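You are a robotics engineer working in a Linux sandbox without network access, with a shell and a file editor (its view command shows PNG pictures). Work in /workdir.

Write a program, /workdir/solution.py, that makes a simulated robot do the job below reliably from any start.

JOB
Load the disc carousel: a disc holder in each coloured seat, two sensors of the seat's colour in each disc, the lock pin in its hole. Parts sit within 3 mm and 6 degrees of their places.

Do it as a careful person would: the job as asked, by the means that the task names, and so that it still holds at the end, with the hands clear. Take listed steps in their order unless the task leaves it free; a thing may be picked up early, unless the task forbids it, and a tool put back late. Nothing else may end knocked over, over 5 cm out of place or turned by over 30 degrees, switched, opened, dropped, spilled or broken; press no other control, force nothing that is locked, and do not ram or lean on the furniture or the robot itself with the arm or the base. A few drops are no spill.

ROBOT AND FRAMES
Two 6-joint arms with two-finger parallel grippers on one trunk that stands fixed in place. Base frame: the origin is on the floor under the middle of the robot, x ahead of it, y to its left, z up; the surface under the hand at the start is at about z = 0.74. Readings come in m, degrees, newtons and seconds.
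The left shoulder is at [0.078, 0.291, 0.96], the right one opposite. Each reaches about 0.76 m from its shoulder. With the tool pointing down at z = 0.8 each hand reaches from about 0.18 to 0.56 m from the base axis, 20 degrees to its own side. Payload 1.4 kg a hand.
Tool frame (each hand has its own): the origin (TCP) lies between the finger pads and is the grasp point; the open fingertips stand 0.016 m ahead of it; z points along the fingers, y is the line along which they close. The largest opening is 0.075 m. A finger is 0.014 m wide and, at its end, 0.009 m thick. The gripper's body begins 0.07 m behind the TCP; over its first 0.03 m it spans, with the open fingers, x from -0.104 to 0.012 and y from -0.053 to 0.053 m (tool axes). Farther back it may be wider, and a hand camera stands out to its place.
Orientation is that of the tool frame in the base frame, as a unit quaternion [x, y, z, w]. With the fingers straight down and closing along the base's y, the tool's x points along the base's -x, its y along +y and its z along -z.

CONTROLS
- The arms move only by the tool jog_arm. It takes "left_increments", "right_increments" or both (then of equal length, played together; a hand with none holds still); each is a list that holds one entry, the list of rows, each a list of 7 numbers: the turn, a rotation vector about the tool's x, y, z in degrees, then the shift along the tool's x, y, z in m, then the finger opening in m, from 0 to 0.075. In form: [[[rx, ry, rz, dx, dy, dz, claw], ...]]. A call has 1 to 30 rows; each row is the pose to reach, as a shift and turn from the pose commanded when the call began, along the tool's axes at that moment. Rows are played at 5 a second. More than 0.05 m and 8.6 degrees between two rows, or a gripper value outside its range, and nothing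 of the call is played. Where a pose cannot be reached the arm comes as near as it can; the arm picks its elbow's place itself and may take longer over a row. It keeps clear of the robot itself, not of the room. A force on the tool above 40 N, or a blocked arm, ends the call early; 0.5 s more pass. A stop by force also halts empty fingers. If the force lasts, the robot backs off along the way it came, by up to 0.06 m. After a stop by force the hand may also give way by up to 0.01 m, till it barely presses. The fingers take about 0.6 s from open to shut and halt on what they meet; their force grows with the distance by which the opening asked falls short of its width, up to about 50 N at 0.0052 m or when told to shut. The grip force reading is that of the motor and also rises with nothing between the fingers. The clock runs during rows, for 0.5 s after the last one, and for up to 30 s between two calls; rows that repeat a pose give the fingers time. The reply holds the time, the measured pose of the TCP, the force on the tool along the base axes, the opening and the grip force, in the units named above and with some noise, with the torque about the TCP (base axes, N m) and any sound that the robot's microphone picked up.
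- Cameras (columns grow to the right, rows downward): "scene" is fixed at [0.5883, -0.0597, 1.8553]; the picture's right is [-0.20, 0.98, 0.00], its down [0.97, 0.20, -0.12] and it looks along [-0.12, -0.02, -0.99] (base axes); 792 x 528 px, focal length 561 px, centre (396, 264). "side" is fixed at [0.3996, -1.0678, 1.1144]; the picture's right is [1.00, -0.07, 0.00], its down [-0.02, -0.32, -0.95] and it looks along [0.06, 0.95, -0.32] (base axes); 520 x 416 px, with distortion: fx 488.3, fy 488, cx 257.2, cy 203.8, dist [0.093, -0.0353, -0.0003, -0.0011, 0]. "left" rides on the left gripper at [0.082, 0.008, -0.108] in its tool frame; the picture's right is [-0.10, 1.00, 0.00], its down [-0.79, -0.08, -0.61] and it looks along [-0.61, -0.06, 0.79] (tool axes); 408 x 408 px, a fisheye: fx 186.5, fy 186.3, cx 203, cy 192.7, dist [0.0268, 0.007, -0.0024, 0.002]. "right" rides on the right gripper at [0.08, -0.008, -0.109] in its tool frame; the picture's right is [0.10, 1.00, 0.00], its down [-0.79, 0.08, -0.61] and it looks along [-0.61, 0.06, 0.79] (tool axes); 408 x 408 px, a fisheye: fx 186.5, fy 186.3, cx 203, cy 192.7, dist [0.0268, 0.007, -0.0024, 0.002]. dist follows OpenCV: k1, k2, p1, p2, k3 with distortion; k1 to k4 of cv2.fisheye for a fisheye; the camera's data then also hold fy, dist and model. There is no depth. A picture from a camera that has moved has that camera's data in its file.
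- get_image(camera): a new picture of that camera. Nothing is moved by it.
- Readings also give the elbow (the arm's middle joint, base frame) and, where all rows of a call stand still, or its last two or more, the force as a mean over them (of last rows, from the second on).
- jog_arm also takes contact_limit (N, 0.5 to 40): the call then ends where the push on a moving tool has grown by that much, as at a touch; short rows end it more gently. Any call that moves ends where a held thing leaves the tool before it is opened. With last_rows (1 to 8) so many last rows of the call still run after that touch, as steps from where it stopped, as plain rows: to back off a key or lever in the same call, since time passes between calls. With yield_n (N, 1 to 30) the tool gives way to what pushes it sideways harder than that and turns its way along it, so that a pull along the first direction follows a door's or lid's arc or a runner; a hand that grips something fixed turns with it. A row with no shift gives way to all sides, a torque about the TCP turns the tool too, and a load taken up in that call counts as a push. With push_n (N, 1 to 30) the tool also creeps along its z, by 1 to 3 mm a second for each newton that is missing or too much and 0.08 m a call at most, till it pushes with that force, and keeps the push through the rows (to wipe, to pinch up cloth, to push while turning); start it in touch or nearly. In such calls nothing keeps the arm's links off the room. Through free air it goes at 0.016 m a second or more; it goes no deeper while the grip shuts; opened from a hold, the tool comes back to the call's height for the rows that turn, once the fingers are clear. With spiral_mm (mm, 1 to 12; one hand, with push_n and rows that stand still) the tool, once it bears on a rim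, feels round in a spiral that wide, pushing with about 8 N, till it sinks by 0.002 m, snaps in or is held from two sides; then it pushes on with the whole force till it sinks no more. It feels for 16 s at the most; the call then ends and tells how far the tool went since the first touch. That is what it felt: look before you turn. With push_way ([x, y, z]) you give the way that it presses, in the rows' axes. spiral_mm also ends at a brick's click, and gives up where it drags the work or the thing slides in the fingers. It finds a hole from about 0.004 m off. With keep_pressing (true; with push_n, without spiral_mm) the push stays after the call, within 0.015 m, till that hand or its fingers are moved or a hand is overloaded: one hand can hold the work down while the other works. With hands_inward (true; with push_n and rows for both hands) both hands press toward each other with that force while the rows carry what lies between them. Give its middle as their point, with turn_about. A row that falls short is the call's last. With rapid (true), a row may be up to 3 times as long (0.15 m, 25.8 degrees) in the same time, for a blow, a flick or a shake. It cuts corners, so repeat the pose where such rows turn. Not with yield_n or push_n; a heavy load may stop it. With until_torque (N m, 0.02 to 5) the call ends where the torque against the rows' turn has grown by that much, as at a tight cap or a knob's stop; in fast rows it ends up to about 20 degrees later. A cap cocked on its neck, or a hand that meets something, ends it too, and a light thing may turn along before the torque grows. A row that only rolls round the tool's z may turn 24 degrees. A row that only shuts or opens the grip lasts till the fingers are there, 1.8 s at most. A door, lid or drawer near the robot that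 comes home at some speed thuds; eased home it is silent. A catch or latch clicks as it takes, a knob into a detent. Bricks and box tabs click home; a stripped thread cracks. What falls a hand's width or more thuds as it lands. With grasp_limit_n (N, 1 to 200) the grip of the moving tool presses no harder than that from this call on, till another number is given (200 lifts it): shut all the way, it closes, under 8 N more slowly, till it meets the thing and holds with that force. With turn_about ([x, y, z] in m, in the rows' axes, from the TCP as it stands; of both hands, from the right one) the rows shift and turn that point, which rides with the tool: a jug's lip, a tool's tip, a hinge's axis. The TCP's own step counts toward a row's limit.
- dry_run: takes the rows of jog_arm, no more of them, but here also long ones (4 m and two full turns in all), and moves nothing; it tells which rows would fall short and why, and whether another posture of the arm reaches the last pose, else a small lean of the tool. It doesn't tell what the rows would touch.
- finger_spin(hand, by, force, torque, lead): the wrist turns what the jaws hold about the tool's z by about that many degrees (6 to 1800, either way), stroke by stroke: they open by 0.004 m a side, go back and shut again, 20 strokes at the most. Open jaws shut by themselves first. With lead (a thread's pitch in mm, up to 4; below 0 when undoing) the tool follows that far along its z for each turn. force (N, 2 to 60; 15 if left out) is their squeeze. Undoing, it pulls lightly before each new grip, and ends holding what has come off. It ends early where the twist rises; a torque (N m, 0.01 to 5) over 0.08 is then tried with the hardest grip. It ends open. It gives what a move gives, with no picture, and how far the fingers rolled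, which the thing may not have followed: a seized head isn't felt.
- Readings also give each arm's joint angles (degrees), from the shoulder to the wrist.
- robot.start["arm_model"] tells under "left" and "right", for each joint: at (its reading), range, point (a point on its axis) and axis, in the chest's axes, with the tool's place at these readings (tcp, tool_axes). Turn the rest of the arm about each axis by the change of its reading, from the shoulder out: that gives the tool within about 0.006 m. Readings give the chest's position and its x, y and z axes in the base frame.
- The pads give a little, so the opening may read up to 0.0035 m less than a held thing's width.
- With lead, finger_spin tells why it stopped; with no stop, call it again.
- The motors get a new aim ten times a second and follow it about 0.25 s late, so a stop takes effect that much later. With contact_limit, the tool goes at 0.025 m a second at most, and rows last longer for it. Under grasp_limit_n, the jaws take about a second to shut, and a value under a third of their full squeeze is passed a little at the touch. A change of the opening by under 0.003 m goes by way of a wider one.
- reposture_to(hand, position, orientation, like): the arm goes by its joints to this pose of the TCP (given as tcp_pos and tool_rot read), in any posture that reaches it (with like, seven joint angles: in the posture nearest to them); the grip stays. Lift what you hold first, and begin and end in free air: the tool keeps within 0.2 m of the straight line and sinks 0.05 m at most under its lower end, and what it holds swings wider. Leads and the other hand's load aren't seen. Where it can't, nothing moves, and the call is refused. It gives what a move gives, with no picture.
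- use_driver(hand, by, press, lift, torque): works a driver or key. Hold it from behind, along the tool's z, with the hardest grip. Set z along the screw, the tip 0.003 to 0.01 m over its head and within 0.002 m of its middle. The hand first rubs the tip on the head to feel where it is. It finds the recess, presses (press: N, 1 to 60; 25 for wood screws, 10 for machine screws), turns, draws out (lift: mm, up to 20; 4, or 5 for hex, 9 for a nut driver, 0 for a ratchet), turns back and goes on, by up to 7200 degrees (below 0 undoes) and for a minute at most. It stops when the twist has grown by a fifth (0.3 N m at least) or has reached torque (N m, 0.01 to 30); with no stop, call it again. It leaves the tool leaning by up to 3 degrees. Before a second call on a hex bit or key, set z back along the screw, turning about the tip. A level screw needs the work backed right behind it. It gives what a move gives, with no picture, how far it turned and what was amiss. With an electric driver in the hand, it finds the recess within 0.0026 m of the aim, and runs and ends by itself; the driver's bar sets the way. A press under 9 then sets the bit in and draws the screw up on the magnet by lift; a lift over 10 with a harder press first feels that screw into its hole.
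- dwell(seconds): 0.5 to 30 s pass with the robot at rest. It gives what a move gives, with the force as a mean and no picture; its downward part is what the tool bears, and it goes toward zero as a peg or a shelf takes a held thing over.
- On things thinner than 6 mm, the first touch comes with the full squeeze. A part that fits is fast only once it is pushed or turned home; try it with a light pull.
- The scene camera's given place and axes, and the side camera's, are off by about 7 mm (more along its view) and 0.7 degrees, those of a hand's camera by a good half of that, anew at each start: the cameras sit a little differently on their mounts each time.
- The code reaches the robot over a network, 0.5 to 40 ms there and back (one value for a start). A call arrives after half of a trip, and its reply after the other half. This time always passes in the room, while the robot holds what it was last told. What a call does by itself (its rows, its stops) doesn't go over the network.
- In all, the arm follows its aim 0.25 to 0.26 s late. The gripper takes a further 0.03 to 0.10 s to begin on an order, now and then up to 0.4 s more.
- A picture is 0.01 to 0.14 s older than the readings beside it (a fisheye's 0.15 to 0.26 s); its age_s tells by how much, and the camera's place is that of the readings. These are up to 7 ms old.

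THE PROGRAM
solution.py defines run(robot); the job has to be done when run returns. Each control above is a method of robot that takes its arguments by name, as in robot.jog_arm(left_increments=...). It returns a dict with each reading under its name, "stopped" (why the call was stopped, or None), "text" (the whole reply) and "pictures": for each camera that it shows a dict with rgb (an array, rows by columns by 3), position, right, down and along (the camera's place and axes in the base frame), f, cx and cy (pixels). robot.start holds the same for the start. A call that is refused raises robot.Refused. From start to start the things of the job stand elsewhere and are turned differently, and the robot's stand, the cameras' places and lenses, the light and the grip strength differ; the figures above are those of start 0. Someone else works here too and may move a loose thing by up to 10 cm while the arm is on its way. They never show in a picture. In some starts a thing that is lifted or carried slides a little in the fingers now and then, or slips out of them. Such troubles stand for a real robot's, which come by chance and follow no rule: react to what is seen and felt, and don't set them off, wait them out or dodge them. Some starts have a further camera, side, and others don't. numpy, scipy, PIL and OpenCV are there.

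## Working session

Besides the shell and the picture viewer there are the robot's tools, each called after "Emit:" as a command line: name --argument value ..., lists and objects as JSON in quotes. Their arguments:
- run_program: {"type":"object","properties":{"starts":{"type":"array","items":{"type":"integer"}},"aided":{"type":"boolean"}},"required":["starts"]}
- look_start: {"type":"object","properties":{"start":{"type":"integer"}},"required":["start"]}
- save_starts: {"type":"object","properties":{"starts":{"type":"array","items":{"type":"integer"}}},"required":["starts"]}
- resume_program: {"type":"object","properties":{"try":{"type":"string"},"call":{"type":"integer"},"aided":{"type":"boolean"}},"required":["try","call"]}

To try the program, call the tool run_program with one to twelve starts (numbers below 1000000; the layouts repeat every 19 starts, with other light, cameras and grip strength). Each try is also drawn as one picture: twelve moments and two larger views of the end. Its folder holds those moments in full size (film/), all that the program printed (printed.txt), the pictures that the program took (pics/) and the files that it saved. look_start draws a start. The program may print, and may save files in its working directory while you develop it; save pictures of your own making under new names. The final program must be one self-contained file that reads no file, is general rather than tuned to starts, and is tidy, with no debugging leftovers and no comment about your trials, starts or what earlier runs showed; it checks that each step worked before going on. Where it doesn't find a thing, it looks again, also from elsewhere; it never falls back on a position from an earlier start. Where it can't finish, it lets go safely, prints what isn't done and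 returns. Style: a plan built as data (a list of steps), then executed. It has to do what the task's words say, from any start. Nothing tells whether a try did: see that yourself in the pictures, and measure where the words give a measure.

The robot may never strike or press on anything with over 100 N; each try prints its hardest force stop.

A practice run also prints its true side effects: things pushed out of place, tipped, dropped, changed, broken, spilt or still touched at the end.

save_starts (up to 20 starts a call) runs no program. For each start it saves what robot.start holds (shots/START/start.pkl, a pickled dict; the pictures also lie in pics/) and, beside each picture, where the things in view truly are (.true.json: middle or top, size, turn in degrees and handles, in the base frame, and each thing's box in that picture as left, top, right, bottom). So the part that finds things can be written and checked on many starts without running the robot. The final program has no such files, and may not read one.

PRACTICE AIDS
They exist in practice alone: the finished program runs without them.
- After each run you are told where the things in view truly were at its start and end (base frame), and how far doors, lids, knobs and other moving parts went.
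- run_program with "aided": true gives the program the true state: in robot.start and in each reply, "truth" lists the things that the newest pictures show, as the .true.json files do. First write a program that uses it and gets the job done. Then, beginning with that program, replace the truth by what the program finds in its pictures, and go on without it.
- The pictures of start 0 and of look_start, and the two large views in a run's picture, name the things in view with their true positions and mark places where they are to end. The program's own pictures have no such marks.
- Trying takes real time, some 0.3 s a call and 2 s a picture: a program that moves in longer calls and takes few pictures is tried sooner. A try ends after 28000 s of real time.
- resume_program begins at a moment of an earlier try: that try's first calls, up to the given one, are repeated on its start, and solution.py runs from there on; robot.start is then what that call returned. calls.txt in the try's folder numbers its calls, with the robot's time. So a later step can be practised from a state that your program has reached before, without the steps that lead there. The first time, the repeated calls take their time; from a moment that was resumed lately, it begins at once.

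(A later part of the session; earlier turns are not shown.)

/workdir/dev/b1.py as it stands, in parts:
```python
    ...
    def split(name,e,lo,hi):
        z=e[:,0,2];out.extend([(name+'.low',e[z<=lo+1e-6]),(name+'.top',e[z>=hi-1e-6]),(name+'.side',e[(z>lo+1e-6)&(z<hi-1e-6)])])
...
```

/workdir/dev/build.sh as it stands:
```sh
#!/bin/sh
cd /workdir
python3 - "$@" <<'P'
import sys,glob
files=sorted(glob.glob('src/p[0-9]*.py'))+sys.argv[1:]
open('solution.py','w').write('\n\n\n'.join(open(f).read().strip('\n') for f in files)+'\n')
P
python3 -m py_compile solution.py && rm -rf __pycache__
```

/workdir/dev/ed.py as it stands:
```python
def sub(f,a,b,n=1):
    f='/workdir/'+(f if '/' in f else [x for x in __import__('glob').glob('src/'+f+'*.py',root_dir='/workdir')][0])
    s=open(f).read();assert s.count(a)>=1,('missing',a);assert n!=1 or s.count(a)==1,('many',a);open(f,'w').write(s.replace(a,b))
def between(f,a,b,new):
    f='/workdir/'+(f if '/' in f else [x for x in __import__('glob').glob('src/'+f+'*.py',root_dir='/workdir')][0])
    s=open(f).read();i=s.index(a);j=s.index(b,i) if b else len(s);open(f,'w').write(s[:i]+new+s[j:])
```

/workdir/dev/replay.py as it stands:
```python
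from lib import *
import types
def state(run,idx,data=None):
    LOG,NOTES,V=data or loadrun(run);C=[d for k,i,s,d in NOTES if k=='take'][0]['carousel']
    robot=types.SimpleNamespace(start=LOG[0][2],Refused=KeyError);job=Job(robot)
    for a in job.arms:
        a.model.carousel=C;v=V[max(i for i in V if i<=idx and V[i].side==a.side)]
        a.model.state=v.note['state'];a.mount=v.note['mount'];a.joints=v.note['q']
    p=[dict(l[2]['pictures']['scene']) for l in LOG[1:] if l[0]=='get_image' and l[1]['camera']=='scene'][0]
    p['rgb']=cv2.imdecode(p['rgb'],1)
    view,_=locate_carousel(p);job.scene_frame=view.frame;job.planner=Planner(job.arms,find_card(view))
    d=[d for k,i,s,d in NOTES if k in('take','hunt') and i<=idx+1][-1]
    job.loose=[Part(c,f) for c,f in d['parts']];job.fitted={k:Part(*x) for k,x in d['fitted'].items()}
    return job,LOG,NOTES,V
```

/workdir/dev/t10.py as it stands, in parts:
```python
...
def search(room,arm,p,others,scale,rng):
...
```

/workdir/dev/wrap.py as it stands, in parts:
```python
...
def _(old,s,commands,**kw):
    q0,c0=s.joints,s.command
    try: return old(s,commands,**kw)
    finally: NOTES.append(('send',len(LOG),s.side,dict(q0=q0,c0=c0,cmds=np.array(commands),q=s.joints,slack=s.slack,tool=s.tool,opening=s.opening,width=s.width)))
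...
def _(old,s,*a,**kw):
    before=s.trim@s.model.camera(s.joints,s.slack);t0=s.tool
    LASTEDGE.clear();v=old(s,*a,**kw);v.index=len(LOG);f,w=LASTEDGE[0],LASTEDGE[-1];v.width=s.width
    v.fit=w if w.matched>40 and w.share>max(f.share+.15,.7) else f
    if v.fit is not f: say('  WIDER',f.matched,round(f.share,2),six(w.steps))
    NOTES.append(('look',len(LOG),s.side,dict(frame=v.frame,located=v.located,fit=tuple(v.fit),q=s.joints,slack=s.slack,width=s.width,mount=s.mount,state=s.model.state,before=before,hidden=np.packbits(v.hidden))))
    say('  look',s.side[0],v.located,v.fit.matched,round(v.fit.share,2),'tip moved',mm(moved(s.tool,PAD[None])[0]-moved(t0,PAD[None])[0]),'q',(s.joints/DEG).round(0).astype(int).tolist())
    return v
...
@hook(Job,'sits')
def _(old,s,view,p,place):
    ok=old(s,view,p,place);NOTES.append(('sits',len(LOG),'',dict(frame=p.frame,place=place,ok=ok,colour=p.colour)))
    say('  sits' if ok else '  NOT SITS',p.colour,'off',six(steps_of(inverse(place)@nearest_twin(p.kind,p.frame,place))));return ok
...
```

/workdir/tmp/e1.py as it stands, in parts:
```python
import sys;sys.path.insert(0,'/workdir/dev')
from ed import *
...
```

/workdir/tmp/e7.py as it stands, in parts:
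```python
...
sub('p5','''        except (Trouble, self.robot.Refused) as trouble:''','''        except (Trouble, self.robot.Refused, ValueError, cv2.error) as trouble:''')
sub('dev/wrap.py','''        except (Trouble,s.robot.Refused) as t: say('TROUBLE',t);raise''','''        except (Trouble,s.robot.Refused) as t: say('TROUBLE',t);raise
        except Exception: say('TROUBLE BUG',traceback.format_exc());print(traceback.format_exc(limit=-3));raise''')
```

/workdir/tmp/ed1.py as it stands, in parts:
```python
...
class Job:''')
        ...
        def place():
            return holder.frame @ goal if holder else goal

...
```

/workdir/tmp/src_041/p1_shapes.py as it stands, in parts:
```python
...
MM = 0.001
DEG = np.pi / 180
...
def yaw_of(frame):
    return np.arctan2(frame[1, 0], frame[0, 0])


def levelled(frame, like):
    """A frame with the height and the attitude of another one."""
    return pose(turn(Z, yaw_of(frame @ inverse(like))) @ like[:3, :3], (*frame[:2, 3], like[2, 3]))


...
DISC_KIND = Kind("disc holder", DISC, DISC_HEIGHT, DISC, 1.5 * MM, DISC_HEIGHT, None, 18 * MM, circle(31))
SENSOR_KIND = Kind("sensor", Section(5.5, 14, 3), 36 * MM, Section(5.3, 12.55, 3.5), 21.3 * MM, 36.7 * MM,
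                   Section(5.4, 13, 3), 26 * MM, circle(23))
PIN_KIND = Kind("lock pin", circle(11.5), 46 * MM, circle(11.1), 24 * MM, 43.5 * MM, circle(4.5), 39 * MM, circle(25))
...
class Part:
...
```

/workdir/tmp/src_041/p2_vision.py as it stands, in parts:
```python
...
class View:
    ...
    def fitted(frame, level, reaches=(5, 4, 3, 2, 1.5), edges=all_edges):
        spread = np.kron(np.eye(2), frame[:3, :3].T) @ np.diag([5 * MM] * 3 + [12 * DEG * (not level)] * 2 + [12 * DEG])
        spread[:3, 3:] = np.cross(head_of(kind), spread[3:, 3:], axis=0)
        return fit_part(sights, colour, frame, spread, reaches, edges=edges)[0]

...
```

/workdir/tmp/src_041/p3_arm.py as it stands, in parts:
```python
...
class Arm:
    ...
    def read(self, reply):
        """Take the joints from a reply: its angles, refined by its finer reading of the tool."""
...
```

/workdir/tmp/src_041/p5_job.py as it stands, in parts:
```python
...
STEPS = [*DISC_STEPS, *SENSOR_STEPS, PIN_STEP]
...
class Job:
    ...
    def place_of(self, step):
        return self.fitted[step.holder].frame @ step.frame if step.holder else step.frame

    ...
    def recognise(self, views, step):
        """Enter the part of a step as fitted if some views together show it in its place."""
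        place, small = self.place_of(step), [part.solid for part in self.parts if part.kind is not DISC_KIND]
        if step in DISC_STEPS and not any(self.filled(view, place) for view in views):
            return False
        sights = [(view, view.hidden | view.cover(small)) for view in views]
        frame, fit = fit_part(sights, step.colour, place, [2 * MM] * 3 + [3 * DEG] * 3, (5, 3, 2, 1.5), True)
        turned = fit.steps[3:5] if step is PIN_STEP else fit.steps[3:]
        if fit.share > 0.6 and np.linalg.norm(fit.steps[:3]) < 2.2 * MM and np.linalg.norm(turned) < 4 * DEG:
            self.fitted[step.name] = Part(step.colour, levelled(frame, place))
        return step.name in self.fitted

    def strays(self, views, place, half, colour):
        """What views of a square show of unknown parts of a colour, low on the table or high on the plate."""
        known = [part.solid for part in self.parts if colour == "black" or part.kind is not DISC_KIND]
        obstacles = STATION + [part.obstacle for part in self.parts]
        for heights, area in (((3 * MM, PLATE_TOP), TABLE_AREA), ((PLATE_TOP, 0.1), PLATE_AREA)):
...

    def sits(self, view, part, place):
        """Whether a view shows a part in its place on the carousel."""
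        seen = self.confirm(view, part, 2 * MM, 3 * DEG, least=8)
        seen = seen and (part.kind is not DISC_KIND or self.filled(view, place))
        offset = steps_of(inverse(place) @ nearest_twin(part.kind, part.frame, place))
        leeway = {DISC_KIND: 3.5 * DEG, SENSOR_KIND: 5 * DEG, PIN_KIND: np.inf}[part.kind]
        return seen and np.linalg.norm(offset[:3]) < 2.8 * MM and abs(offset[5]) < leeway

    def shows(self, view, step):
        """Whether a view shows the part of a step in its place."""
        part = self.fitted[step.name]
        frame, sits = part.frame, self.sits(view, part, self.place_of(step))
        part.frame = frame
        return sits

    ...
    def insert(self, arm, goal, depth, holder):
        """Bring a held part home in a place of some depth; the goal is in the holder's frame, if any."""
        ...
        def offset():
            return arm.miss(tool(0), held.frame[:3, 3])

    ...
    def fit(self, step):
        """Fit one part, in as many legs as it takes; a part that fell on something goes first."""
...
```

```bash
cd /workdir; grep -H "RECOGNISE" runs/0{3[3-9],4}*/log.txt | sed 's/runs.//;s/.log.txt//' | cut -c1-160; echo; grep -H "NOT SITS" runs/0{38,39,40,41}*/log.txt | sed 's/runs.//;s/.log.txt//' | wc -l;  grep -H "doesn't sit" runs/0{38,39,40,41}*/log.txt | sed 's/runs.//;s/.log.txt//'
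```

```text
037_start35:  63  RECOGNISE disc holder in the blue seat False [0.2 0.5 2.8][-0.7 -2.6 -0.0] 40 86
038_start54: 135  RECOGNISE disc holder in the yellow seat False [-0.3 1.1 2.6][-4.3 2.0 -0.6] 48 79
038_start54: 458  RECOGNISE blue sensor in the outer slot False [0.0 0.0 0.0][0.0 0.0 0.0] 0 0
038_start54: 469  RECOGNISE blue sensor in the outer slot False [0.0 0.0 0.0][0.0 0.0 0.0] 0 0
038_start54: 485  RECOGNISE blue sensor in the outer slot False [0.0 0.0 0.0][0.0 0.0 0.0] 0 0
038_start54: 496  RECOGNISE blue sensor in the outer slot False [0.0 0.0 0.0][0.0 0.0 0.0] 0 0
038_start54: 508  RECOGNISE blue sensor in the outer slot False [0.0 0.0 0.0][0.0 0.0 0.0] 0 0
038_start54: 522  RECOGNISE blue sensor in the outer slot False [0.0 0.0 0.0][0.0 0.0 0.0] 0 0
038_start54: 533  RECOGNISE blue sensor in the outer slot False [0.0 0.0 0.0][0.0 0.0 0.0] 0 0
038_start54: 548  RECOGNISE blue sensor in the outer slot False [0.0 0.0 0.0][0.0 0.0 0.0] 0 0
038_start54:1067  RECOGNISE lock pin in its hole True [0.3 1.3 -0.5][2.2 -0.5 0.3] 125 153
038_start59: 181  RECOGNISE disc holder in the green seat False [-2.1 -0.4 -1.6][-6.3 -0.6 2.0] 87 232
038_start61: 165  RECOGNISE disc holder in the yellow seat False [0.7 0.8 0.3][-2.8 -2.6 1.3] 45 249
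038_start67: 284  RECOGNISE green sensor in the outer slot False [0.0 0.0 0.0][0.0 0.0 0.0] 0 141
039_start68: 245  RECOGNISE disc holder in the blue seat False [-1.9 -0.2 -1.7][-0.8 0.4 -0.1] 19 95
039_start69: 107  RECOGNISE disc holder in the purple seat False [0.2 0.1 -0.5][0.1 -0.0 0.0] 46 81
039_start76:  90  RECOGNISE disc holder in the purple seat False [0.0 2.7 -2.4][-0.1 1.1 0.5] 14 54
039_start76: 629  RECOGNISE red sensor in the inner slot False [0.0 0.0 0.0][0.0 0.0 0.0] 0 174
040_start78:  78  RECOGNISE disc holder in the purple seat False [2.3 0.2 0.7][0.0 0.0 0.9] 6 113
040_start83: 281  RECOGNISE green sensor in the outer slot False [-0.4 2.4 1.0][-2.9 -0.4 -0.1] 7 166
040_start84: 150  RECOGNISE disc holder in the red seat False [0.0 0.2 0.0][0.0 0.0 -0.1] 118 123
040_start84: 180  RECOGNISE disc holder in the red seat False [-0.4 0.7 0.0][0.0 0.0 0.1] 134 147
040_start90: 310  RECOGNISE green sensor in the outer slot False [0.0 0.0 0.0][0.0 0.0 0.0] 0 0
040_start92: 484  RECOGNISE disc holder in the green seat False [-0.5 0.6 0.0][0.0 0.0 0.7] 101 119
041_start130: 401  RECOGNISE blue sensor in the inner slot True [0.1 0.9 0.5][0.4 0.4 -0.3] 170 174
041_start82: 155  RECOGNISE disc holder in the yellow seat False [0.1 -0.1 -0.0][0.0 0.0 0.3] 107 127
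041_start85: 100  RECOGNISE disc holder in the purple seat False [-0.2 0.2 0.0][-0.1 0.1 4.9] 232 246
041_start88: 307  RECOGNISE disc holder in the blue seat False [1.5 1.0 0.0][0.0 0.0 0.0] 23 62
041_start96: 180  RECOGNISE disc holder in the green seat False [0.4 0.7 0.0][0.0 0.0 -0.6] 108 117

448
038_start54:1055 TROUBLE the part doesn't sit in its place
041_start130: 389 TROUBLE the part doesn't sit in its place
041_start85:  87 TROUBLE the part doesn't sit in its place
```

```bash
cd /workdir; cat > dev/st1.py <<'E'
import glob,re,numpy as np
first=[];later=[];sens=[];pos=[]
for f in sorted(glob.glob('/workdir/runs/0[34]*/log.txt')):
    if int(f.split('/')[-2][:3])<38: continue
    L=open(f).read().split('\n')
    for i,l in enumerate(L):
        m=re.search(r'(sits|NOT SITS) (\w+) off \[(.*?)\]\[(.*?)\]',l)
        if not m: continue
        p=np.array(m[3].split(),float);y=float(m[4].split()[2])
        fresh=any('line z' in x for x in L[i-3:i]) 
        if m[2]=='black':
            (first if fresh else later).append((abs(y),m[1],f.split('/')[-2],l[:5]))
        elif fresh and m[2]!='orange': sens.append((abs(y),np.linalg.norm(p)))
a=np.array([x[0] for x in first]);print(len(a),np.percentile(a,[50,90,97,99,100]));print(sorted(first)[-10:])
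b=[x for x in later if x[1]=='sits'];print(len(b),sorted(b)[-12:])
s=np.array(sens);print(len(s),np.percentile(s,[50,90,97,99,100],axis=0))
E
python3 dev/st1.py; grep -H "no longer" runs/0{38,39,40,41}*/log.txt
```

```text
236 [0.3   0.7   1.595 2.365 5.4  ]
[(1.3, 'sits', '041_start89', ' 102 '), (1.5, 'sits', '038_start46', ' 224 '), (1.6, 'sits', '040_start90', ' 247 '), (1.7, 'sits', '041_start82', '  98 '), (1.7, 'sits', '041_start85', ' 311 '), (1.8, 'sits', '038_start59', '  95 '), (2.3, 'sits', '041_start130', ' 251 '), (2.4, 'sits', '039_start66', '  97 '), (2.4, 'sits', '039_start69', ' 137 '), (5.4, 'NOT SITS', '041_start85', '  87 ')]
735 [(1.9, 'sits', '041_start85', '1011 '), (2.0, 'sits', '041_start82', ' 768 '), (2.0, 'sits', '041_start82', ' 813 '), (2.2, 'sits', '039_start66', ' 768 '), (2.2, 'sits', '039_start77', ' 722 '), (2.4, 'sits', '039_start66', ' 272 '), (2.5, 'sits', '041_start111', ' 674 '), (2.6, 'sits', '041_start130', ' 255 '), (2.7, 'sits', '041_start130', ' 740 '), (2.7, 'sits', '041_start130', ' 821 '), (5.4, 'sits', '038_start46', ' 731 '), (5.6, 'sits', '038_start46', ' 686 ')]
466 [[0.5        0.63245553]
 [1.3        1.20623203]
 [1.9        1.62925268]
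 [2.1        2.06157793]
 [2.5        3.3015148 ]]
```

```bash
cd /workdir; cat > tmp/e2.py <<'E'
import sys;sys.path.insert(0,'/workdir/dev')
from ed import *
sub('p5','''        """Enter the part of a step as fitted if some views together show it in its place."""''',
'''        """Enter the part of a step if some views together show it in its place: as fitted, unless it sits askew."""''')
sub('p5','''            self.fitted[step.name] = Part(step.colour, levelled(frame, place))
        return step.name in self.fitted
''','''            self.fitted[step.name] = Part(step.colour, levelled(frame, place))
        elif fit.share > 0.85 and fit.matched > 80:
            self.loose.append(Part(step.colour, frame))
        else:
            return False
        return True
''')
sub('p5','''    def sits(self, view, part, place):
        """Whether a view shows a part in its place on the carousel."""''','''    def sits(self, view, part, place, leeway=3.5 * DEG):
        """Whether a view shows a part in its place on the carousel, turned by less than a leeway."""''')
sub('p5','''        leeway = {DISC_KIND: 3.5 * DEG, SENSOR_KIND: 5 * DEG, PIN_KIND: np.inf}[part.kind]
        return seen and np.linalg.norm(offset[:3]) < 2.8 * MM and abs(offset[5]) < leeway
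''','''        return seen and np.linalg.norm(offset[:3]) < 2.8 * MM and (abs(offset[5]) < leeway or part.kind is PIN_KIND)
''')
sub('p5','self.sits(view, part, self.place_of(step))\n        part.frame','self.sits(view, part, self.place_of(step), 5 * DEG)\n        part.frame')
sub('dev/wrap.py','''def _(old,s,view,p,place):
    ok=old(s,view,p,place);''','''def _(old,s,view,p,place,*a):
    ok=old(s,view,p,place,*a);''')
E
python3 tmp/e2.py; cat > dev/fl4.py <<'E'
from replay import *
job,LOG,NOTES,V=state('041_85',112)
vs=[V[i] for i in (91,95,100)]
for v in vs: v.located=True
n=len(job.loose);print(job.recognise(vs,STEPS[0]),[((p.frame[:3,3]*1000).round(1),round(yaw_of(p.frame)/DEG,1),p.upright) for p in job.loose[n:]],job.fitted.keys())
E
OMP_NUM_THREADS=1 python3 dev/fl4.py; sh dev/build.sh dev/wrap.py; rm -rf tmp/src_042; cp -r src tmp/src_042
```

```text
True [(array([91.8,  0.2, 46. ]), np.float64(4.9), True)] dict_keys([])
```

Emit:
run_program --starts '[97,98,99,100,101,102,104,105,106,107,108,109]'

```text
start 97: the program ran to its end; ended at 969 s after 697 calls; force stops 0; side effects: none; picture: runs/042_start97/film.png
truly, at the start (base frame, m): disc holder middle [0.608, 0.067, 0.75], turned -32.0 degrees; green-top sensor middle [0.302, -0.5, 0.758], turned -155.0 degrees; green-top sensor middle [0.278, -0.297, 0.758], turned 38.0 degrees; disc holder middle [0.435, 0.401, 0.75], turned -157.0 degrees; blue-top sensor middle [0.594, -0.292, 0.758], turned -134.0 degrees; blue-top sensor middle [0.468, -0.499, 0.758], turned -170.0 degrees; disc holder middle [0.354, 0.228, 0.75], turned 6.0 degrees; purple-top sensor middle [0.484, -0.313, 0.758], turned 120.0 degrees; purple-top sensor middle [0.503, -0.379, 0.758], turned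 -176.0 degrees; disc holder middle [0.605, 0.205, 0.75], turned 164.0 degrees; red-top sensor middle [0.522, -0.177, 0.758], turned 143.0 degrees; red-top sensor middle [0.289, -0.444, 0.758], turned 108.0 degrees; disc holder middle [0.473, 0.179, 0.75], turned 102.0 degrees; yellow-top sensor middle [0.619, -0.084, 0.758], turned 163.0 degrees; yellow-top sensor middle [0.273, -0.18, 0.758], turned -57.0 degrees; lock pin middle [0.297, -0.133, 0.763], turned 135.0 degrees
truly, at the end (base frame, m): disc holder middle [0.457, -0.106, 0.796], turned 17.0 degrees; green-top sensor middle [0.365, -0.066, 0.815], turned -53.0 degrees; green-top sensor middle [0.344, -0.082, 0.815], turned 126.0 degrees; disc holder middle [0.52, -0.019, 0.796], turned 89.0 degrees; blue-top sensor middle [0.461, -0.12, 0.815], turned -163.0 degrees; blue-top sensor middle [0.453, -0.096, 0.815], turned -163.0 degrees; disc holder middle [0.457, 0.066, 0.796], turned 162.0 degrees; purple-top sensor middle [0.535, -0.019, 0.815], turned 90.0 degrees; purple-top sensor middle [0.509, -0.019, 0.815], turned -90.0 degrees; disc holder middle [0.356, -0.073, 0.796], turned -54.0 degrees; red-top sensor middle [0.461, 0.08, 0.815], turned 164.0 degrees; red-top sensor middle [0.454, 0.056, 0.815], turned -18.0 degrees; disc holder middle [0.356, 0.034, 0.796], turned -126.0 degrees; yellow-top sensor middle [0.344, 0.042, 0.815], turned -125.0 degrees; yellow-top sensor middle [0.365, 0.027, 0.815], turned 54.0 degrees; lock pin middle [0.314, -0.02, 0.785], turned 150.0 degrees
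the part isn't where it was
The carousel is loaded and locked.
real 1113 in calls 1059 calls 698

start 98: the program ran to its end; ended at 1007 s after 709 calls; force stops 0; side effects: none; picture: runs/042_start98/film.png
truly, at the start (base frame, m): disc holder middle [0.228, 0.121, 0.75], turned -164.0 degrees; green-top sensor middle [0.473, -0.239, 0.758], turned 171.0 degrees; green-top sensor middle [0.23, -0.255, 0.758], turned -41.0 degrees; disc holder middle [0.437, 0.27, 0.75], turned 17.0 degrees; blue-top sensor middle [0.322, -0.216, 0.758], turned -37.0 degrees; blue-top sensor middle [0.524, -0.373, 0.758], turned 26.0 degrees; disc holder middle [0.409, 0.12, 0.75], turned -84.0 degrees; purple-top sensor middle [0.467, -0.352, 0.758], turned 29.0 degrees; purple-top sensor middle [0.248, -0.185, 0.758], turned 104.0 degrees; disc holder middle [0.348, 0.315, 0.75], turned -100.0 degrees; red-top sensor middle [0.481, -0.442, 0.758], turned 51.0 degrees; red-top sensor middle [0.222, -0.321, 0.758], turned 54.0 degrees; disc holder middle [0.496, 0.071, 0.75], turned -13.0 degrees; yellow-top sensor middle [0.303, -0.542, 0.758], turned -147.0 degrees; yellow-top sensor middle [0.229, -0.394, 0.758], turned -56.0 degrees; lock pin middle [0.424, -0.54, 0.763], turned -150.0 degrees
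truly, at the end (base frame, m): disc holder middle [0.469, -0.07, 0.796], turned 91.0 degrees; green-top sensor middle [0.315, -0.116, 0.815], turned -53.0 degrees; green-top sensor middle [0.295, -0.132, 0.815], turned -53.0 degrees; disc holder middle [0.306, -0.017, 0.796], turned -127.0 degrees; blue-top sensor middle [0.412, -0.17, 0.815], turned 18.0 degrees; blue-top sensor middle [0.404, -0.145, 0.815], turned 18.0 degrees; disc holder middle [0.407, -0.156, 0.796], turned 17.0 degrees; purple-top sensor middle [0.484, -0.07, 0.815], turned 90.0 degrees; purple-top sensor middle [0.459, -0.07, 0.815], turned -89.0 degrees; disc holder middle [0.407, 0.017, 0.796], turned 162.0 degrees; red-top sensor middle [0.404, 0.006, 0.815], turned -17.0 degrees; red-top sensor middle [0.412, 0.031, 0.815], turned 163.0 degrees; disc holder middle [0.306, -0.123, 0.796], turned -54.0 degrees; yellow-top sensor middle [0.315, -0.024, 0.815], turned -125.0 degrees; yellow-top sensor middle [0.295, -0.009, 0.815], turned 53.0 degrees; lock pin middle [0.264, -0.07, 0.785], turned -76.0 degrees
The carousel is loaded and locked.
real 1129 in calls 1055 calls 710

start 99: the program ran to its end; ended at 1108 s after 774 calls; force stops 0; side effects: none; picture: runs/042_start99/film.png
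truly, at the start (base frame, m): disc holder middle [0.535, -0.109, 0.75], turned 72.0 degrees; green-top sensor middle [0.257, -0.601, 0.758], turned -77.0 degrees; green-top sensor middle [0.46, -0.454, 0.758], turned -81.0 degrees; disc holder middle [0.49, 0.143, 0.75], turned 91.0 degrees; blue-top sensor middle [0.253, -0.283, 0.758], turned -77.0 degrees; blue-top sensor middle [0.444, -0.51, 0.758], turned 53.0 degrees; disc holder middle [0.255, 0.26, 0.75], turned -27.0 degrees; purple-top sensor middle [0.442, -0.596, 0.758], turned 71.0 degrees; purple-top sensor middle [0.476, -0.301, 0.758], turned -152.0 degrees; disc holder middle [0.4, 0.093, 0.75], turned -66.0 degrees; red-top sensor middle [0.537, -0.373, 0.758], turned 53.0 degrees; red-top sensor middle [0.512, -0.477, 0.758], turned -64.0 degrees; disc holder middle [0.53, 0.039, 0.75], turned -127.0 degrees; yellow-top sensor middle [0.209, -0.457, 0.758], turned -125.0 degrees; yellow-top sensor middle [0.216, -0.158, 0.758], turned -79.0 degrees; lock pin middle [0.536, -0.27, 0.763], turned -166.0 degrees
truly, at the end (base frame, m): disc holder middle [0.469, -0.17, 0.796], turned 91.0 degrees; green-top sensor middle [0.315, -0.217, 0.815], turned 126.0 degrees; green-top sensor middle [0.294, -0.232, 0.815], turned -54.0 degrees; disc holder middle [0.407, -0.084, 0.796], turned 161.0 degrees; blue-top sensor middle [0.412, -0.269, 0.815], turned -160.0 degrees; blue-top sensor middle [0.404, -0.245, 0.815], turned -163.0 degrees; disc holder middle [0.407, -0.255, 0.796], turned 18.0 degrees; purple-top sensor middle [0.459, -0.17, 0.815], turned -89.0 degrees; purple-top sensor middle [0.485, -0.17, 0.815], turned -89.0 degrees; disc holder middle [0.307, -0.117, 0.796], turned -127.0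 degrees; red-top sensor middle [0.404, -0.095, 0.815], turned -18.0 degrees; red-top sensor middle [0.413, -0.07, 0.815], turned -19.0 degrees; disc holder middle [0.306, -0.223, 0.796], turned -54.0 degrees; yellow-top sensor middle [0.317, -0.124, 0.815], turned 53.0 degrees; yellow-top sensor middle [0.295, -0.107, 0.815], turned 54.0 degrees; lock pin middle [0.264, -0.17, 0.785], turned -164.0 degrees
the part isn't where it was
the left arm was stopped: stopped in row 2 (left hand): the held thing left the tool; the commanded pose is now the measured one
the left arm was stopped: stopped in row 27 (left hand): the held thing left the tool; the commanded pose is now the measured one
The carousel is loaded and locked.
real 1262 in calls 1154 calls 775

start 100: the program ran to its end; ended at 964 s after 698 calls; force stops 0; side effects: none; picture: runs/042_start100/film.png
truly, at the start (base frame, m): disc holder middle [0.585, 0.099, 0.75], turned -106.0 degrees; green-top sensor middle [0.333, -0.241, 0.758], turned -55.0 degrees; green-top sensor middle [0.497, -0.494, 0.758], turned -42.0 degrees; disc holder middle [0.569, 0.192, 0.75], turned -56.0 degrees; blue-top sensor middle [0.324, -0.592, 0.758], turned 56.0 degrees; blue-top sensor middle [0.269, -0.354, 0.758], turned -83.0 degrees; disc holder middle [0.263, -0.113, 0.75], turned 112.0 degrees; purple-top sensor middle [0.607, -0.456, 0.758], turned -131.0 degrees; purple-top sensor middle [0.438, -0.589, 0.758], turned 95.0 degrees; disc holder middle [0.443, 0.271, 0.75], turned -83.0 degrees; red-top sensor middle [0.309, -0.006, 0.758], turned -147.0 degrees; red-top sensor middle [0.56, -0.531, 0.758], turned -139.0 degrees; disc holder middle [0.394, 0.037, 0.75], turned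 86.0 degrees; yellow-top sensor middle [0.617, -0.103, 0.758], turned 9.0 degrees; yellow-top sensor middle [0.586, -0.273, 0.758], turned -71.0 degrees; lock pin middle [0.576, -0.328, 0.763], turned -22.0 degrees
truly, at the end (base frame, m): disc holder middle [0.357, -0.174, 0.796], turned -53.0 degrees; green-top sensor middle [0.346, -0.182, 0.815], turned 128.0 degrees; green-top sensor middle [0.366, -0.168, 0.815], turned 128.0 degrees; disc holder middle [0.356, -0.067, 0.796], turned -126.0 degrees; blue-top sensor middle [0.463, -0.219, 0.815], turned 19.0 degrees; blue-top sensor middle [0.455, -0.194, 0.815], turned -161.0 degrees; disc holder middle [0.458, -0.205, 0.796], turned 19.0 degrees; purple-top sensor middle [0.535, -0.12, 0.815], turned -87.0 degrees; purple-top sensor middle [0.509, -0.121, 0.815], turned 91.0 degrees; disc holder middle [0.457, -0.034, 0.796], turned 162.0 degrees; red-top sensor middle [0.454, -0.044, 0.815], turned 162.0 degrees; red-top sensor middle [0.461, -0.02, 0.815], turned -18.0 degrees; disc holder middle [0.521, -0.121, 0.796], turned 91.0 degrees; yellow-top sensor middle [0.344, -0.058, 0.815], turned 53.0 degrees; yellow-top sensor middle [0.366, -0.073, 0.815], turned -126.0 degrees; lock pin middle [0.314, -0.12, 0.785], turned 84.0 degrees
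The carousel is loaded and locked.
real 1134 in calls 1067 calls 699

start 101: the program ran to its end; ended at 1034 s after 756 calls; force stops 0; side effects: none; picture: runs/042_start101/film.png
truly, at the start (base frame, m): disc holder middle [0.276, 0.209, 0.75], turned -144.0 degrees; green-top sensor middle [0.542, -0.364, 0.758], turned -123.0 degrees; green-top sensor middle [0.288, -0.533, 0.758], turned -33.0 degrees; disc holder middle [0.408, 0.16, 0.75], turned -14.0 degrees; blue-top sensor middle [0.551, -0.31, 0.758], turned -84.0 degrees; blue-top sensor middle [0.289, -0.189, 0.758], turned 93.0 degrees; disc holder middle [0.359, 0.388, 0.75], turned -72.0 degrees; purple-top sensor middle [0.233, -0.46, 0.758], turned -144.0 degrees; purple-top sensor middle [0.498, -0.434, 0.758], turned 172.0 degrees; disc holder middle [0.5, 0.238, 0.75], turned -51.0 degrees; red-top sensor middle [0.22, -0.377, 0.758], turned 105.0 degrees; red-top sensor middle [0.227, -0.249, 0.758], turned 104.0 degrees; disc holder middle [0.511, 0.065, 0.75], turned 109.0 degrees; yellow-top sensor middle [0.225, -0.319, 0.758], turned -145.0 degrees; yellow-top sensor middle [0.485, -0.242, 0.758], turned 167.0 degrees; lock pin middle [0.537, -0.201, 0.763], turned 107.0 degrees
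truly, at the end (base frame, m): disc holder middle [0.469, -0.07, 0.796], turned 90.0 degrees; green-top sensor middle [0.315, -0.116, 0.815], turned -55.0 degrees; green-top sensor middle [0.293, -0.131, 0.815], turned 126.0 degrees; disc holder middle [0.306, -0.123, 0.796], turned -55.0 degrees; blue-top sensor middle [0.404, -0.146, 0.815], turned -161.0 degrees; blue-top sensor middle [0.413, -0.17, 0.815], turned 18.0 degrees; disc holder middle [0.306, -0.017, 0.796], turned -126.0 degrees; purple-top sensor middle [0.484, -0.069, 0.815], turned -89.0 degrees; purple-top sensor middle [0.458, -0.07, 0.815], turned -90.0 degrees; disc holder middle [0.408, 0.017, 0.796], turned 162.0 degrees; red-top sensor middle [0.413, 0.031, 0.815], turned 162.0 degrees; red-top sensor middle [0.404, 0.006, 0.815], turned 162.0 degrees; disc holder middle [0.408, -0.156, 0.796], turned 19.0 degrees; yellow-top sensor middle [0.315, -0.023, 0.815], turned -125.0 degrees; yellow-top sensor middle [0.295, -0.008, 0.815], turned 54.0 degrees; lock pin middle [0.264, -0.07, 0.785], turned -29.0 degrees
The carousel is loaded and locked.
real 1197 in calls 1123 calls 757

start 102: the program ran to its end; ended at 939 s after 671 calls; force stops 0; side effects: none; picture: runs/042_start102/film.png
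truly, at the start (base frame, m): disc holder middle [0.34, 0.032, 0.75], turned -28.0 degrees; green-top sensor middle [0.222, -0.279, 0.758], turned 30.0 degrees; green-top sensor middle [0.472, -0.509, 0.758], turned -61.0 degrees; disc holder middle [0.555, 0.162, 0.75], turned -115.0 degrees; blue-top sensor middle [0.498, -0.268, 0.758], turned 57.0 degrees; blue-top sensor middle [0.227, -0.355, 0.758], turned 126.0 degrees; disc holder middle [0.541, -0.132, 0.75], turned -54.0 degrees; purple-top sensor middle [0.227, -0.519, 0.758], turned 28.0 degrees; purple-top sensor middle [0.304, -0.657, 0.758], turned -3.0 degrees; disc holder middle [0.237, 0.113, 0.75], turned 160.0 degrees; red-top sensor middle [0.523, -0.591, 0.758], turned -104.0 degrees; red-top sensor middle [0.327, -0.319, 0.758], turned -163.0 degrees; disc holder middle [0.45, -0.016, 0.75], turned -114.0 degrees; yellow-top sensor middle [0.274, -0.277, 0.758], turned 154.0 degrees; yellow-top sensor middle [0.326, -0.398, 0.758], turned -165.0 degrees; lock pin middle [0.564, -0.375, 0.763], turned -50.0 degrees
truly, at the end (base frame, m): disc holder middle [0.407, -0.085, 0.796], turned 162.0 degrees; green-top sensor middle [0.295, -0.232, 0.815], turned 127.0 degrees; green-top sensor middle [0.316, -0.217, 0.815], turned 127.0 degrees; disc holder middle [0.306, -0.117, 0.796], turned -127.0 degrees; blue-top sensor middle [0.413, -0.27, 0.815], turned 18.0 degrees; blue-top sensor middle [0.405, -0.245, 0.815], turned -162.0 degrees; disc holder middle [0.408, -0.255, 0.796], turned 18.0 degrees; purple-top sensor middle [0.484, -0.169, 0.815], turned 91.0 degrees; purple-top sensor middle [0.458, -0.169, 0.815], turned -89.0 degrees; disc holder middle [0.47, -0.169, 0.796],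 turned 90.0 degrees; red-top sensor middle [0.403, -0.096, 0.815], turned -17.0 degrees; red-top sensor middle [0.412, -0.07, 0.815], turned -18.0 degrees; disc holder middle [0.306, -0.223, 0.796], turned -53.0 degrees; yellow-top sensor middle [0.295, -0.109, 0.815], turned 53.0 degrees; yellow-top sensor middle [0.315, -0.123, 0.815], turned -126.0 degrees; lock pin middle [0.264, -0.17, 0.785], turned 85.0 degrees
The carousel is loaded and locked.
real 1073 in calls 995 calls 672

start 104: the program ran to its end; ended at 1122 s after 769 calls; force stops 0; side effects: none; picture: runs/042_start104/film.png
truly, at the start (base frame, m): disc holder middle [0.339, 0.335, 0.75], turned 68.0 degrees; green-top sensor middle [0.391, -0.141, 0.758], turned -159.0 degrees; green-top sensor middle [0.594, -0.467, 0.758], turned 99.0 degrees; disc holder middle [0.49, 0.147, 0.75], turned -38.0 degrees; blue-top sensor middle [0.452, -0.522, 0.758], turned -179.0 degrees; blue-top sensor middle [0.648, -0.415, 0.758], turned -110.0 degrees; disc holder middle [0.584, 0.227, 0.75], turned 75.0 degrees; purple-top sensor middle [0.636, -0.28, 0.758], turned -145.0 degrees; purple-top sensor middle [0.323, -0.19, 0.758], turned 170.0 degrees; disc holder middle [0.476, 0.324, 0.75], turned -126.0 degrees; red-top sensor middle [0.695, -0.262, 0.758], turned 72.0 degrees; red-top sensor middle [0.331, -0.077, 0.758], turned -31.0 degrees; disc holder middle [0.609, 0.134, 0.75], turned 178.0 degrees; yellow-top sensor middle [0.59, -0.14, 0.758], turned -91.0 degrees; yellow-top sensor middle [0.32, -0.337, 0.758], turned 39.0 degrees; lock pin middle [0.328, -0.452, 0.763], turned -70.0 degrees
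truly, at the end (base frame, m): disc holder middle [0.407, 0.034, 0.796], turned -126.0 degrees; green-top sensor middle [0.394, -0.081, 0.815], turned -55.0 degrees; green-top sensor middle [0.416, -0.065, 0.815], turned 125.0 degrees; disc holder middle [0.406, -0.072, 0.796], turned -55.0 degrees; blue-top sensor middle [0.503, -0.095, 0.815], turned -162.0 degrees; blue-top sensor middle [0.513, -0.119, 0.815], turned 18.0 degrees; disc holder middle [0.57, -0.021, 0.796], turned 90.0 degrees; purple-top sensor middle [0.586, -0.02, 0.815], turned -90.0 degrees; purple-top sensor middle [0.559, -0.021, 0.815], turned 91.0 degrees; disc holder middle [0.508, 0.066, 0.796], turned 163.0 degrees; red-top sensor middle [0.511, 0.08, 0.815], turned 163.0 degrees; red-top sensor middle [0.505, 0.056, 0.815], turned -17.0 degrees; disc holder middle [0.508, -0.106, 0.796], turned 18.0 degrees; yellow-top sensor middle [0.395, 0.043, 0.815], turned 55.0 degrees; yellow-top sensor middle [0.416, 0.028, 0.815], turned 55.0 degrees; lock pin middle [0.364, -0.02, 0.785], turned -9.0 degrees
the part doesn't sit in its place
the part stands otherwise than planned
The carousel is loaded and locked.
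real 1256 in calls 1179 calls 770

start 105: the program ran to its end; ended at 1189 s after 818 calls; force stops 0; side effects: none; picture: runs/042_start105/film.png
truly, at the start (base frame, m): disc holder middle [0.352, 0.193, 0.75], turned 72.0 degrees; green-top sensor middle [0.464, -0.377, 0.758], turned 111.0 degrees; green-top sensor middle [0.273, -0.208, 0.758], turned 161.0 degrees; disc holder middle [0.583, 0.167, 0.75], turned -142.0 degrees; blue-top sensor middle [0.524, 0.044, 0.758], turned -71.0 degrees; blue-top sensor middle [0.329, -0.563, 0.758], turned 139.0 degrees; disc holder middle [0.565, -0.112, 0.75], turned 1.0 degrees; purple-top sensor middle [0.229, -0.274, 0.758], turned -150.0 degrees; purple-top sensor middle [0.437, -0.432, 0.758], turned 106.0 degrees; disc holder middle [0.346, 0.305, 0.75], turned -31.0 degrees; red-top sensor middle [0.222, -0.422, 0.758], turned 4.0 degrees; red-top sensor middle [0.561, -0.179, 0.758], turned -159.0 degrees; disc holder middle [0.444, 0.136, 0.75], turned -94.0 degrees; yellow-top sensor middle [0.267, -0.17, 0.758], turned -9.0 degrees; yellow-top sensor middle [0.367, -0.515, 0.758], turned -55.0 degrees; lock pin middle [0.55, -0.279, 0.763], turned 175.0 degrees
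truly, at the end (base frame, m): disc holder middle [0.469, -0.07, 0.796], turned 89.0 degrees; green-top sensor middle [0.317, -0.116, 0.815], turned -53.0 degrees; green-top sensor middle [0.296, -0.131, 0.815], turned 127.0 degrees; disc holder middle [0.307, -0.122, 0.796], turned -53.0 degrees; blue-top sensor middle [0.413, -0.171, 0.815], turned 18.0 degrees; blue-top sensor middle [0.403, -0.146, 0.815], turned -162.0 degrees; disc holder middle [0.407, -0.156, 0.796], turned 18.0 degrees; purple-top sensor middle [0.484, -0.071, 0.815], turned 89.0 degrees; purple-top sensor middle [0.458, -0.071, 0.815], turned -91.0 degrees; disc holder middle [0.408, 0.016, 0.796], turned 162.0 degrees; red-top sensor middle [0.414, 0.03, 0.815], turned 163.0 degrees; red-top sensor middle [0.405, 0.006, 0.815], turned 162.0 degrees; disc holder middle [0.306, -0.017, 0.796], turned -125.0 degrees; yellow-top sensor middle [0.294, -0.008, 0.815], turned 54.0 degrees; yellow-top sensor middle [0.316, -0.024, 0.815], turned 55.0 degrees; lock pin middle [0.264, -0.07, 0.785], turned 11.0 degrees
the part isn't where it was
the part isn't where it was
The carousel is loaded and locked.
real 1307 in calls 1213 calls 819

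start 106: the program ran to its end; ended at 1154 s after 779 calls; force stops 0; side effects: none; picture: runs/042_start106/film.png
truly, at the start (base frame, m): disc holder middle [0.372, 0.187, 0.75], turned 11.0 degrees; green-top sensor middle [0.595, -0.021, 0.758], turned 53.0 degrees; green-top sensor middle [0.585, -0.339, 0.758], turned 119.0 degrees; disc holder middle [0.308, 0.35, 0.75], turned 2.0 degrees; blue-top sensor middle [0.276, 0.014, 0.758], turned -27.0 degrees; blue-top sensor middle [0.294, -0.088, 0.758], turned 144.0 degrees; disc holder middle [0.528, 0.384, 0.75], turned 111.0 degrees; purple-top sensor middle [0.522, -0.094, 0.758], turned 175.0 degrees; purple-top sensor middle [0.582, -0.165, 0.758], turned 169.0 degrees; disc holder middle [0.54, 0.179, 0.75], turned 81.0 degrees; red-top sensor middle [0.282, -0.21, 0.758], turned 89.0 degrees; red-top sensor middle [0.482, -0.15, 0.758], turned 6.0 degrees; disc holder middle [0.414, 0.301, 0.75], turned -108.0 degrees; yellow-top sensor middle [0.527, -0.143, 0.758], turned 1.0 degrees; yellow-top sensor middle [0.377, -0.44, 0.758], turned -60.0 degrees; lock pin middle [0.513, -0.261, 0.763], turned -113.0 degrees
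truly, at the end (base frame, m): disc holder middle [0.457, -0.056, 0.796], turned 18.0 degrees; green-top sensor middle [0.345, -0.032, 0.815], turned -52.0 degrees; green-top sensor middle [0.366, -0.016, 0.815], turned -53.0 degrees; disc holder middle [0.52, 0.031, 0.796], turned 90.0 degrees; blue-top sensor middle [0.462, -0.069, 0.815], turned -161.0 degrees; blue-top sensor middle [0.454, -0.045, 0.815], turned 18.0 degrees; disc holder middle [0.458, 0.116, 0.796], turned 162.0 degrees; purple-top sensor middle [0.535, 0.031, 0.815], turned -91.0 degrees; purple-top sensor middle [0.508, 0.031, 0.815], turned 90.0 degrees; disc holder middle [0.356, -0.023, 0.796], turned -53.0 degrees; red-top sensor middle [0.455, 0.106, 0.815], turned 163.0 degrees; red-top sensor middle [0.463, 0.131, 0.815], turned -18.0 degrees; disc holder middle [0.356, 0.083, 0.796], turned -125.0 degrees; yellow-top sensor middle [0.345, 0.092, 0.815], turned -126.0 degrees; yellow-top sensor middle [0.365, 0.077, 0.815], turned 55.0 degrees; lock pin middle [0.314, 0.031, 0.785], turned 97.0 degrees
the part isn't where it was
The carousel is loaded and locked.
real 1299 in calls 1187 calls 780

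start 107: the program ran to its end; ended at 1088 s after 747 calls; force stops 0; side effects: none; picture: runs/042_start107/film.png
truly, at the start (base frame, m): disc holder middle [0.37, 0.165, 0.75], turned 27.0 degrees; green-top sensor middle [0.566, -0.392, 0.758], turned -25.0 degrees; green-top sensor middle [0.343, -0.348, 0.758], turned -90.0 degrees; disc holder middle [0.432, 0.288, 0.75], turned -117.0 degrees; blue-top sensor middle [0.604, -0.34, 0.758], turned -171.0 degrees; blue-top sensor middle [0.363, -0.464, 0.758], turned -138.0 degrees; disc holder middle [0.515, 0.185, 0.75], turned 74.0 degrees; purple-top sensor middle [0.633, -0.063, 0.758], turned -130.0 degrees; purple-top sensor middle [0.323, -0.275, 0.758], turned 25.0 degrees; disc holder middle [0.621, 0.323, 0.75], turned 159.0 degrees; red-top sensor middle [0.313, 0.02, 0.758], turned 171.0 degrees; red-top sensor middle [0.501, -0.186, 0.758], turned 47.0 degrees; disc holder middle [0.61, 0.112, 0.75], turned -88.0 degrees; yellow-top sensor middle [0.653, -0.251, 0.758], turned -122.0 degrees; yellow-top sensor middle [0.339, -0.156, 0.758], turned 61.0 degrees; lock pin middle [0.488, -0.474, 0.763], turned 96.0 degrees
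truly, at the end (base frame, m): disc holder middle [0.407, -0.074, 0.796], turned -54.0 degrees; green-top sensor middle [0.395, -0.083, 0.815], turned -53.0 degrees; green-top sensor middle [0.416, -0.067, 0.815], turned -54.0 degrees; disc holder middle [0.507, 0.065, 0.796], turned 163.0 degrees; blue-top sensor middle [0.512, -0.119, 0.815], turned 17.0 degrees; blue-top sensor middle [0.503, -0.095, 0.815], turned -163.0 degrees; disc holder middle [0.406, 0.034, 0.796], turned -126.0 degrees; purple-top sensor middle [0.584, -0.019, 0.815], turned 91.0 degrees; purple-top sensor middle [0.559, -0.02, 0.815], turned 92.0 degrees; disc holder middle [0.57, -0.02, 0.796], turned 92.0 degrees; red-top sensor middle [0.504, 0.055, 0.815], turned 164.0 degrees; red-top sensor middle [0.511, 0.079, 0.815], turned -17.0 degrees; disc holder middle [0.507, -0.106, 0.796], turned 17.0 degrees; yellow-top sensor middle [0.395, 0.043, 0.815], turned -125.0 degrees; yellow-top sensor middle [0.415, 0.027, 0.815], turned -126.0 degrees; lock pin middle [0.364, -0.02, 0.785], turned 141.0 degrees
the part doesn't sit in its place
The carousel is loaded and locked.
real 1199 in calls 1138 calls 748

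start 108: the program ran to its end; ended at 977 s after 706 calls; force stops 0; side effects: none; picture: runs/042_start108/film.png
truly, at the start (base frame, m): disc holder middle [0.299, 0.044, 0.75], turned -119.0 degrees; green-top sensor middle [0.537, -0.246, 0.758], turned 109.0 degrees; green-top sensor middle [0.495, -0.489, 0.758], turned 93.0 degrees; disc holder middle [0.315, 0.291, 0.75], turned -87.0 degrees; blue-top sensor middle [0.4, -0.497, 0.758], turned 147.0 degrees; blue-top sensor middle [0.278, -0.271, 0.758], turned 163.0 degrees; disc holder middle [0.631, 0.036, 0.75], turned -116.0 degrees; purple-top sensor middle [0.505, -0.418, 0.758], turned 84.0 degrees; purple-top sensor middle [0.374, -0.212, 0.758], turned -136.0 degrees; disc holder middle [0.401, 0.188, 0.75], turned 168.0 degrees; red-top sensor middle [0.276, -0.351, 0.758], turned -78.0 degrees; red-top sensor middle [0.293, -0.215, 0.758], turned 100.0 degrees; disc holder middle [0.566, 0.251, 0.75], turned -80.0 degrees; yellow-top sensor middle [0.658, -0.31, 0.758], turned 43.0 degrees; yellow-top sensor middle [0.28, -0.469, 0.758], turned -169.0 degrees; lock pin middle [0.62, -0.255, 0.763], turned -32.0 degrees
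truly, at the end (base frame, m): disc holder middle [0.356, -0.123, 0.796], turned -53.0 degrees; green-top sensor middle [0.345, -0.132, 0.815], turned 127.0 degrees; green-top sensor middle [0.366, -0.117, 0.815], turned -53.0 degrees; disc holder middle [0.458, 0.016, 0.796], turned 162.0 degrees; blue-top sensor middle [0.463, -0.169, 0.815], turned 18.0 degrees; blue-top sensor middle [0.454, -0.144, 0.815], turned -161.0 degrees; disc holder middle [0.458, -0.155, 0.796], turned 19.0 degrees; purple-top sensor middle [0.51, -0.07, 0.815], turned 91.0 degrees; purple-top sensor middle [0.536, -0.07, 0.815], turned -89.0 degrees; disc holder middle [0.521, -0.07, 0.796], turned 91.0 degrees; red-top sensor middle [0.463, 0.03, 0.815], turned -19.0 degrees; red-top sensor middle [0.455, 0.006, 0.815], turned 162.0 degrees; disc holder middle [0.356, -0.017, 0.796], turned -126.0 degrees; yellow-top sensor middle [0.345, -0.008, 0.815], turned -125.0 degrees; yellow-top sensor middle [0.365, -0.023, 0.815], turned -125.0 degrees; lock pin middle [0.314, -0.07, 0.785], turned 103.0 degrees
The carousel is loaded and locked.
real 1132 in calls 1054 calls 707

start 109: the program ran to its end; ended at 1045 s after 725 calls; force stops 0; side effects: none; picture: runs/042_start109/film.png
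truly, at the start (base frame, m): disc holder middle [0.308, 0.1, 0.75], turned -179.0 degrees; green-top sensor middle [0.361, -0.468, 0.758], turned 125.0 degrees; green-top sensor middle [0.604, -0.355, 0.758], turned 59.0 degrees; disc holder middle [0.569, 0.095, 0.75], turned -28.0 degrees; blue-top sensor middle [0.499, -0.164, 0.758], turned 13.0 degrees; blue-top sensor middle [0.586, -0.126, 0.758], turned 4.0 degrees; disc holder middle [0.458, 0.442, 0.75], turned 19.0 degrees; purple-top sensor middle [0.274, -0.195, 0.758], turned -165.0 degrees; purple-top sensor middle [0.456, -0.373, 0.758], turned 124.0 degrees; disc holder middle [0.397, 0.311, 0.75], turned 48.0 degrees; red-top sensor middle [0.527, -0.363, 0.758], turned 170.0 degrees; red-top sensor middle [0.332, -0.158, 0.758], turned 53.0 degrees; disc holder middle [0.457, 0.15, 0.75], turned 148.0 degrees; yellow-top sensor middle [0.26, -0.026, 0.758], turned -100.0 degrees; yellow-top sensor middle [0.387, -0.178, 0.758], turned 154.0 degrees; lock pin middle [0.28, -0.386, 0.763], turned 130.0 degrees
truly, at the end (base frame, m): disc holder middle [0.357, 0.033, 0.796], turned -125.0 degrees; green-top sensor middle [0.366, -0.066, 0.815], turned -55.0 degrees; green-top sensor middle [0.344, -0.081, 0.815], turned 126.0 degrees; disc holder middle [0.457, -0.106, 0.796], turned 18.0 degrees; blue-top sensor middle [0.453, -0.095, 0.815], turned -162.0 degrees; blue-top sensor middle [0.462, -0.12, 0.815], turned -162.0 degrees; disc holder middle [0.457, 0.066, 0.796], turned 162.0 degrees; purple-top sensor middle [0.509, -0.019, 0.815], turned 90.0 degrees; purple-top sensor middle [0.534, -0.019, 0.815], turned 90.0 degrees; disc holder middle [0.52, -0.019, 0.796], turned 90.0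 degrees; red-top sensor middle [0.453, 0.056, 0.815], turned -17.0 degrees; red-top sensor middle [0.463, 0.081, 0.815], turned 161.0 degrees; disc holder middle [0.356, -0.073, 0.796], turned -55.0 degrees; yellow-top sensor middle [0.366, 0.027, 0.815], turned -126.0 degrees; yellow-top sensor middle [0.344, 0.042, 0.815], turned -125.0 degrees; lock pin middle [0.314, -0.02, 0.785], turned 174.0 degrees
the part isn't where it was
The carousel is loaded and locked.
real 1187 in calls 1108 calls 726
```

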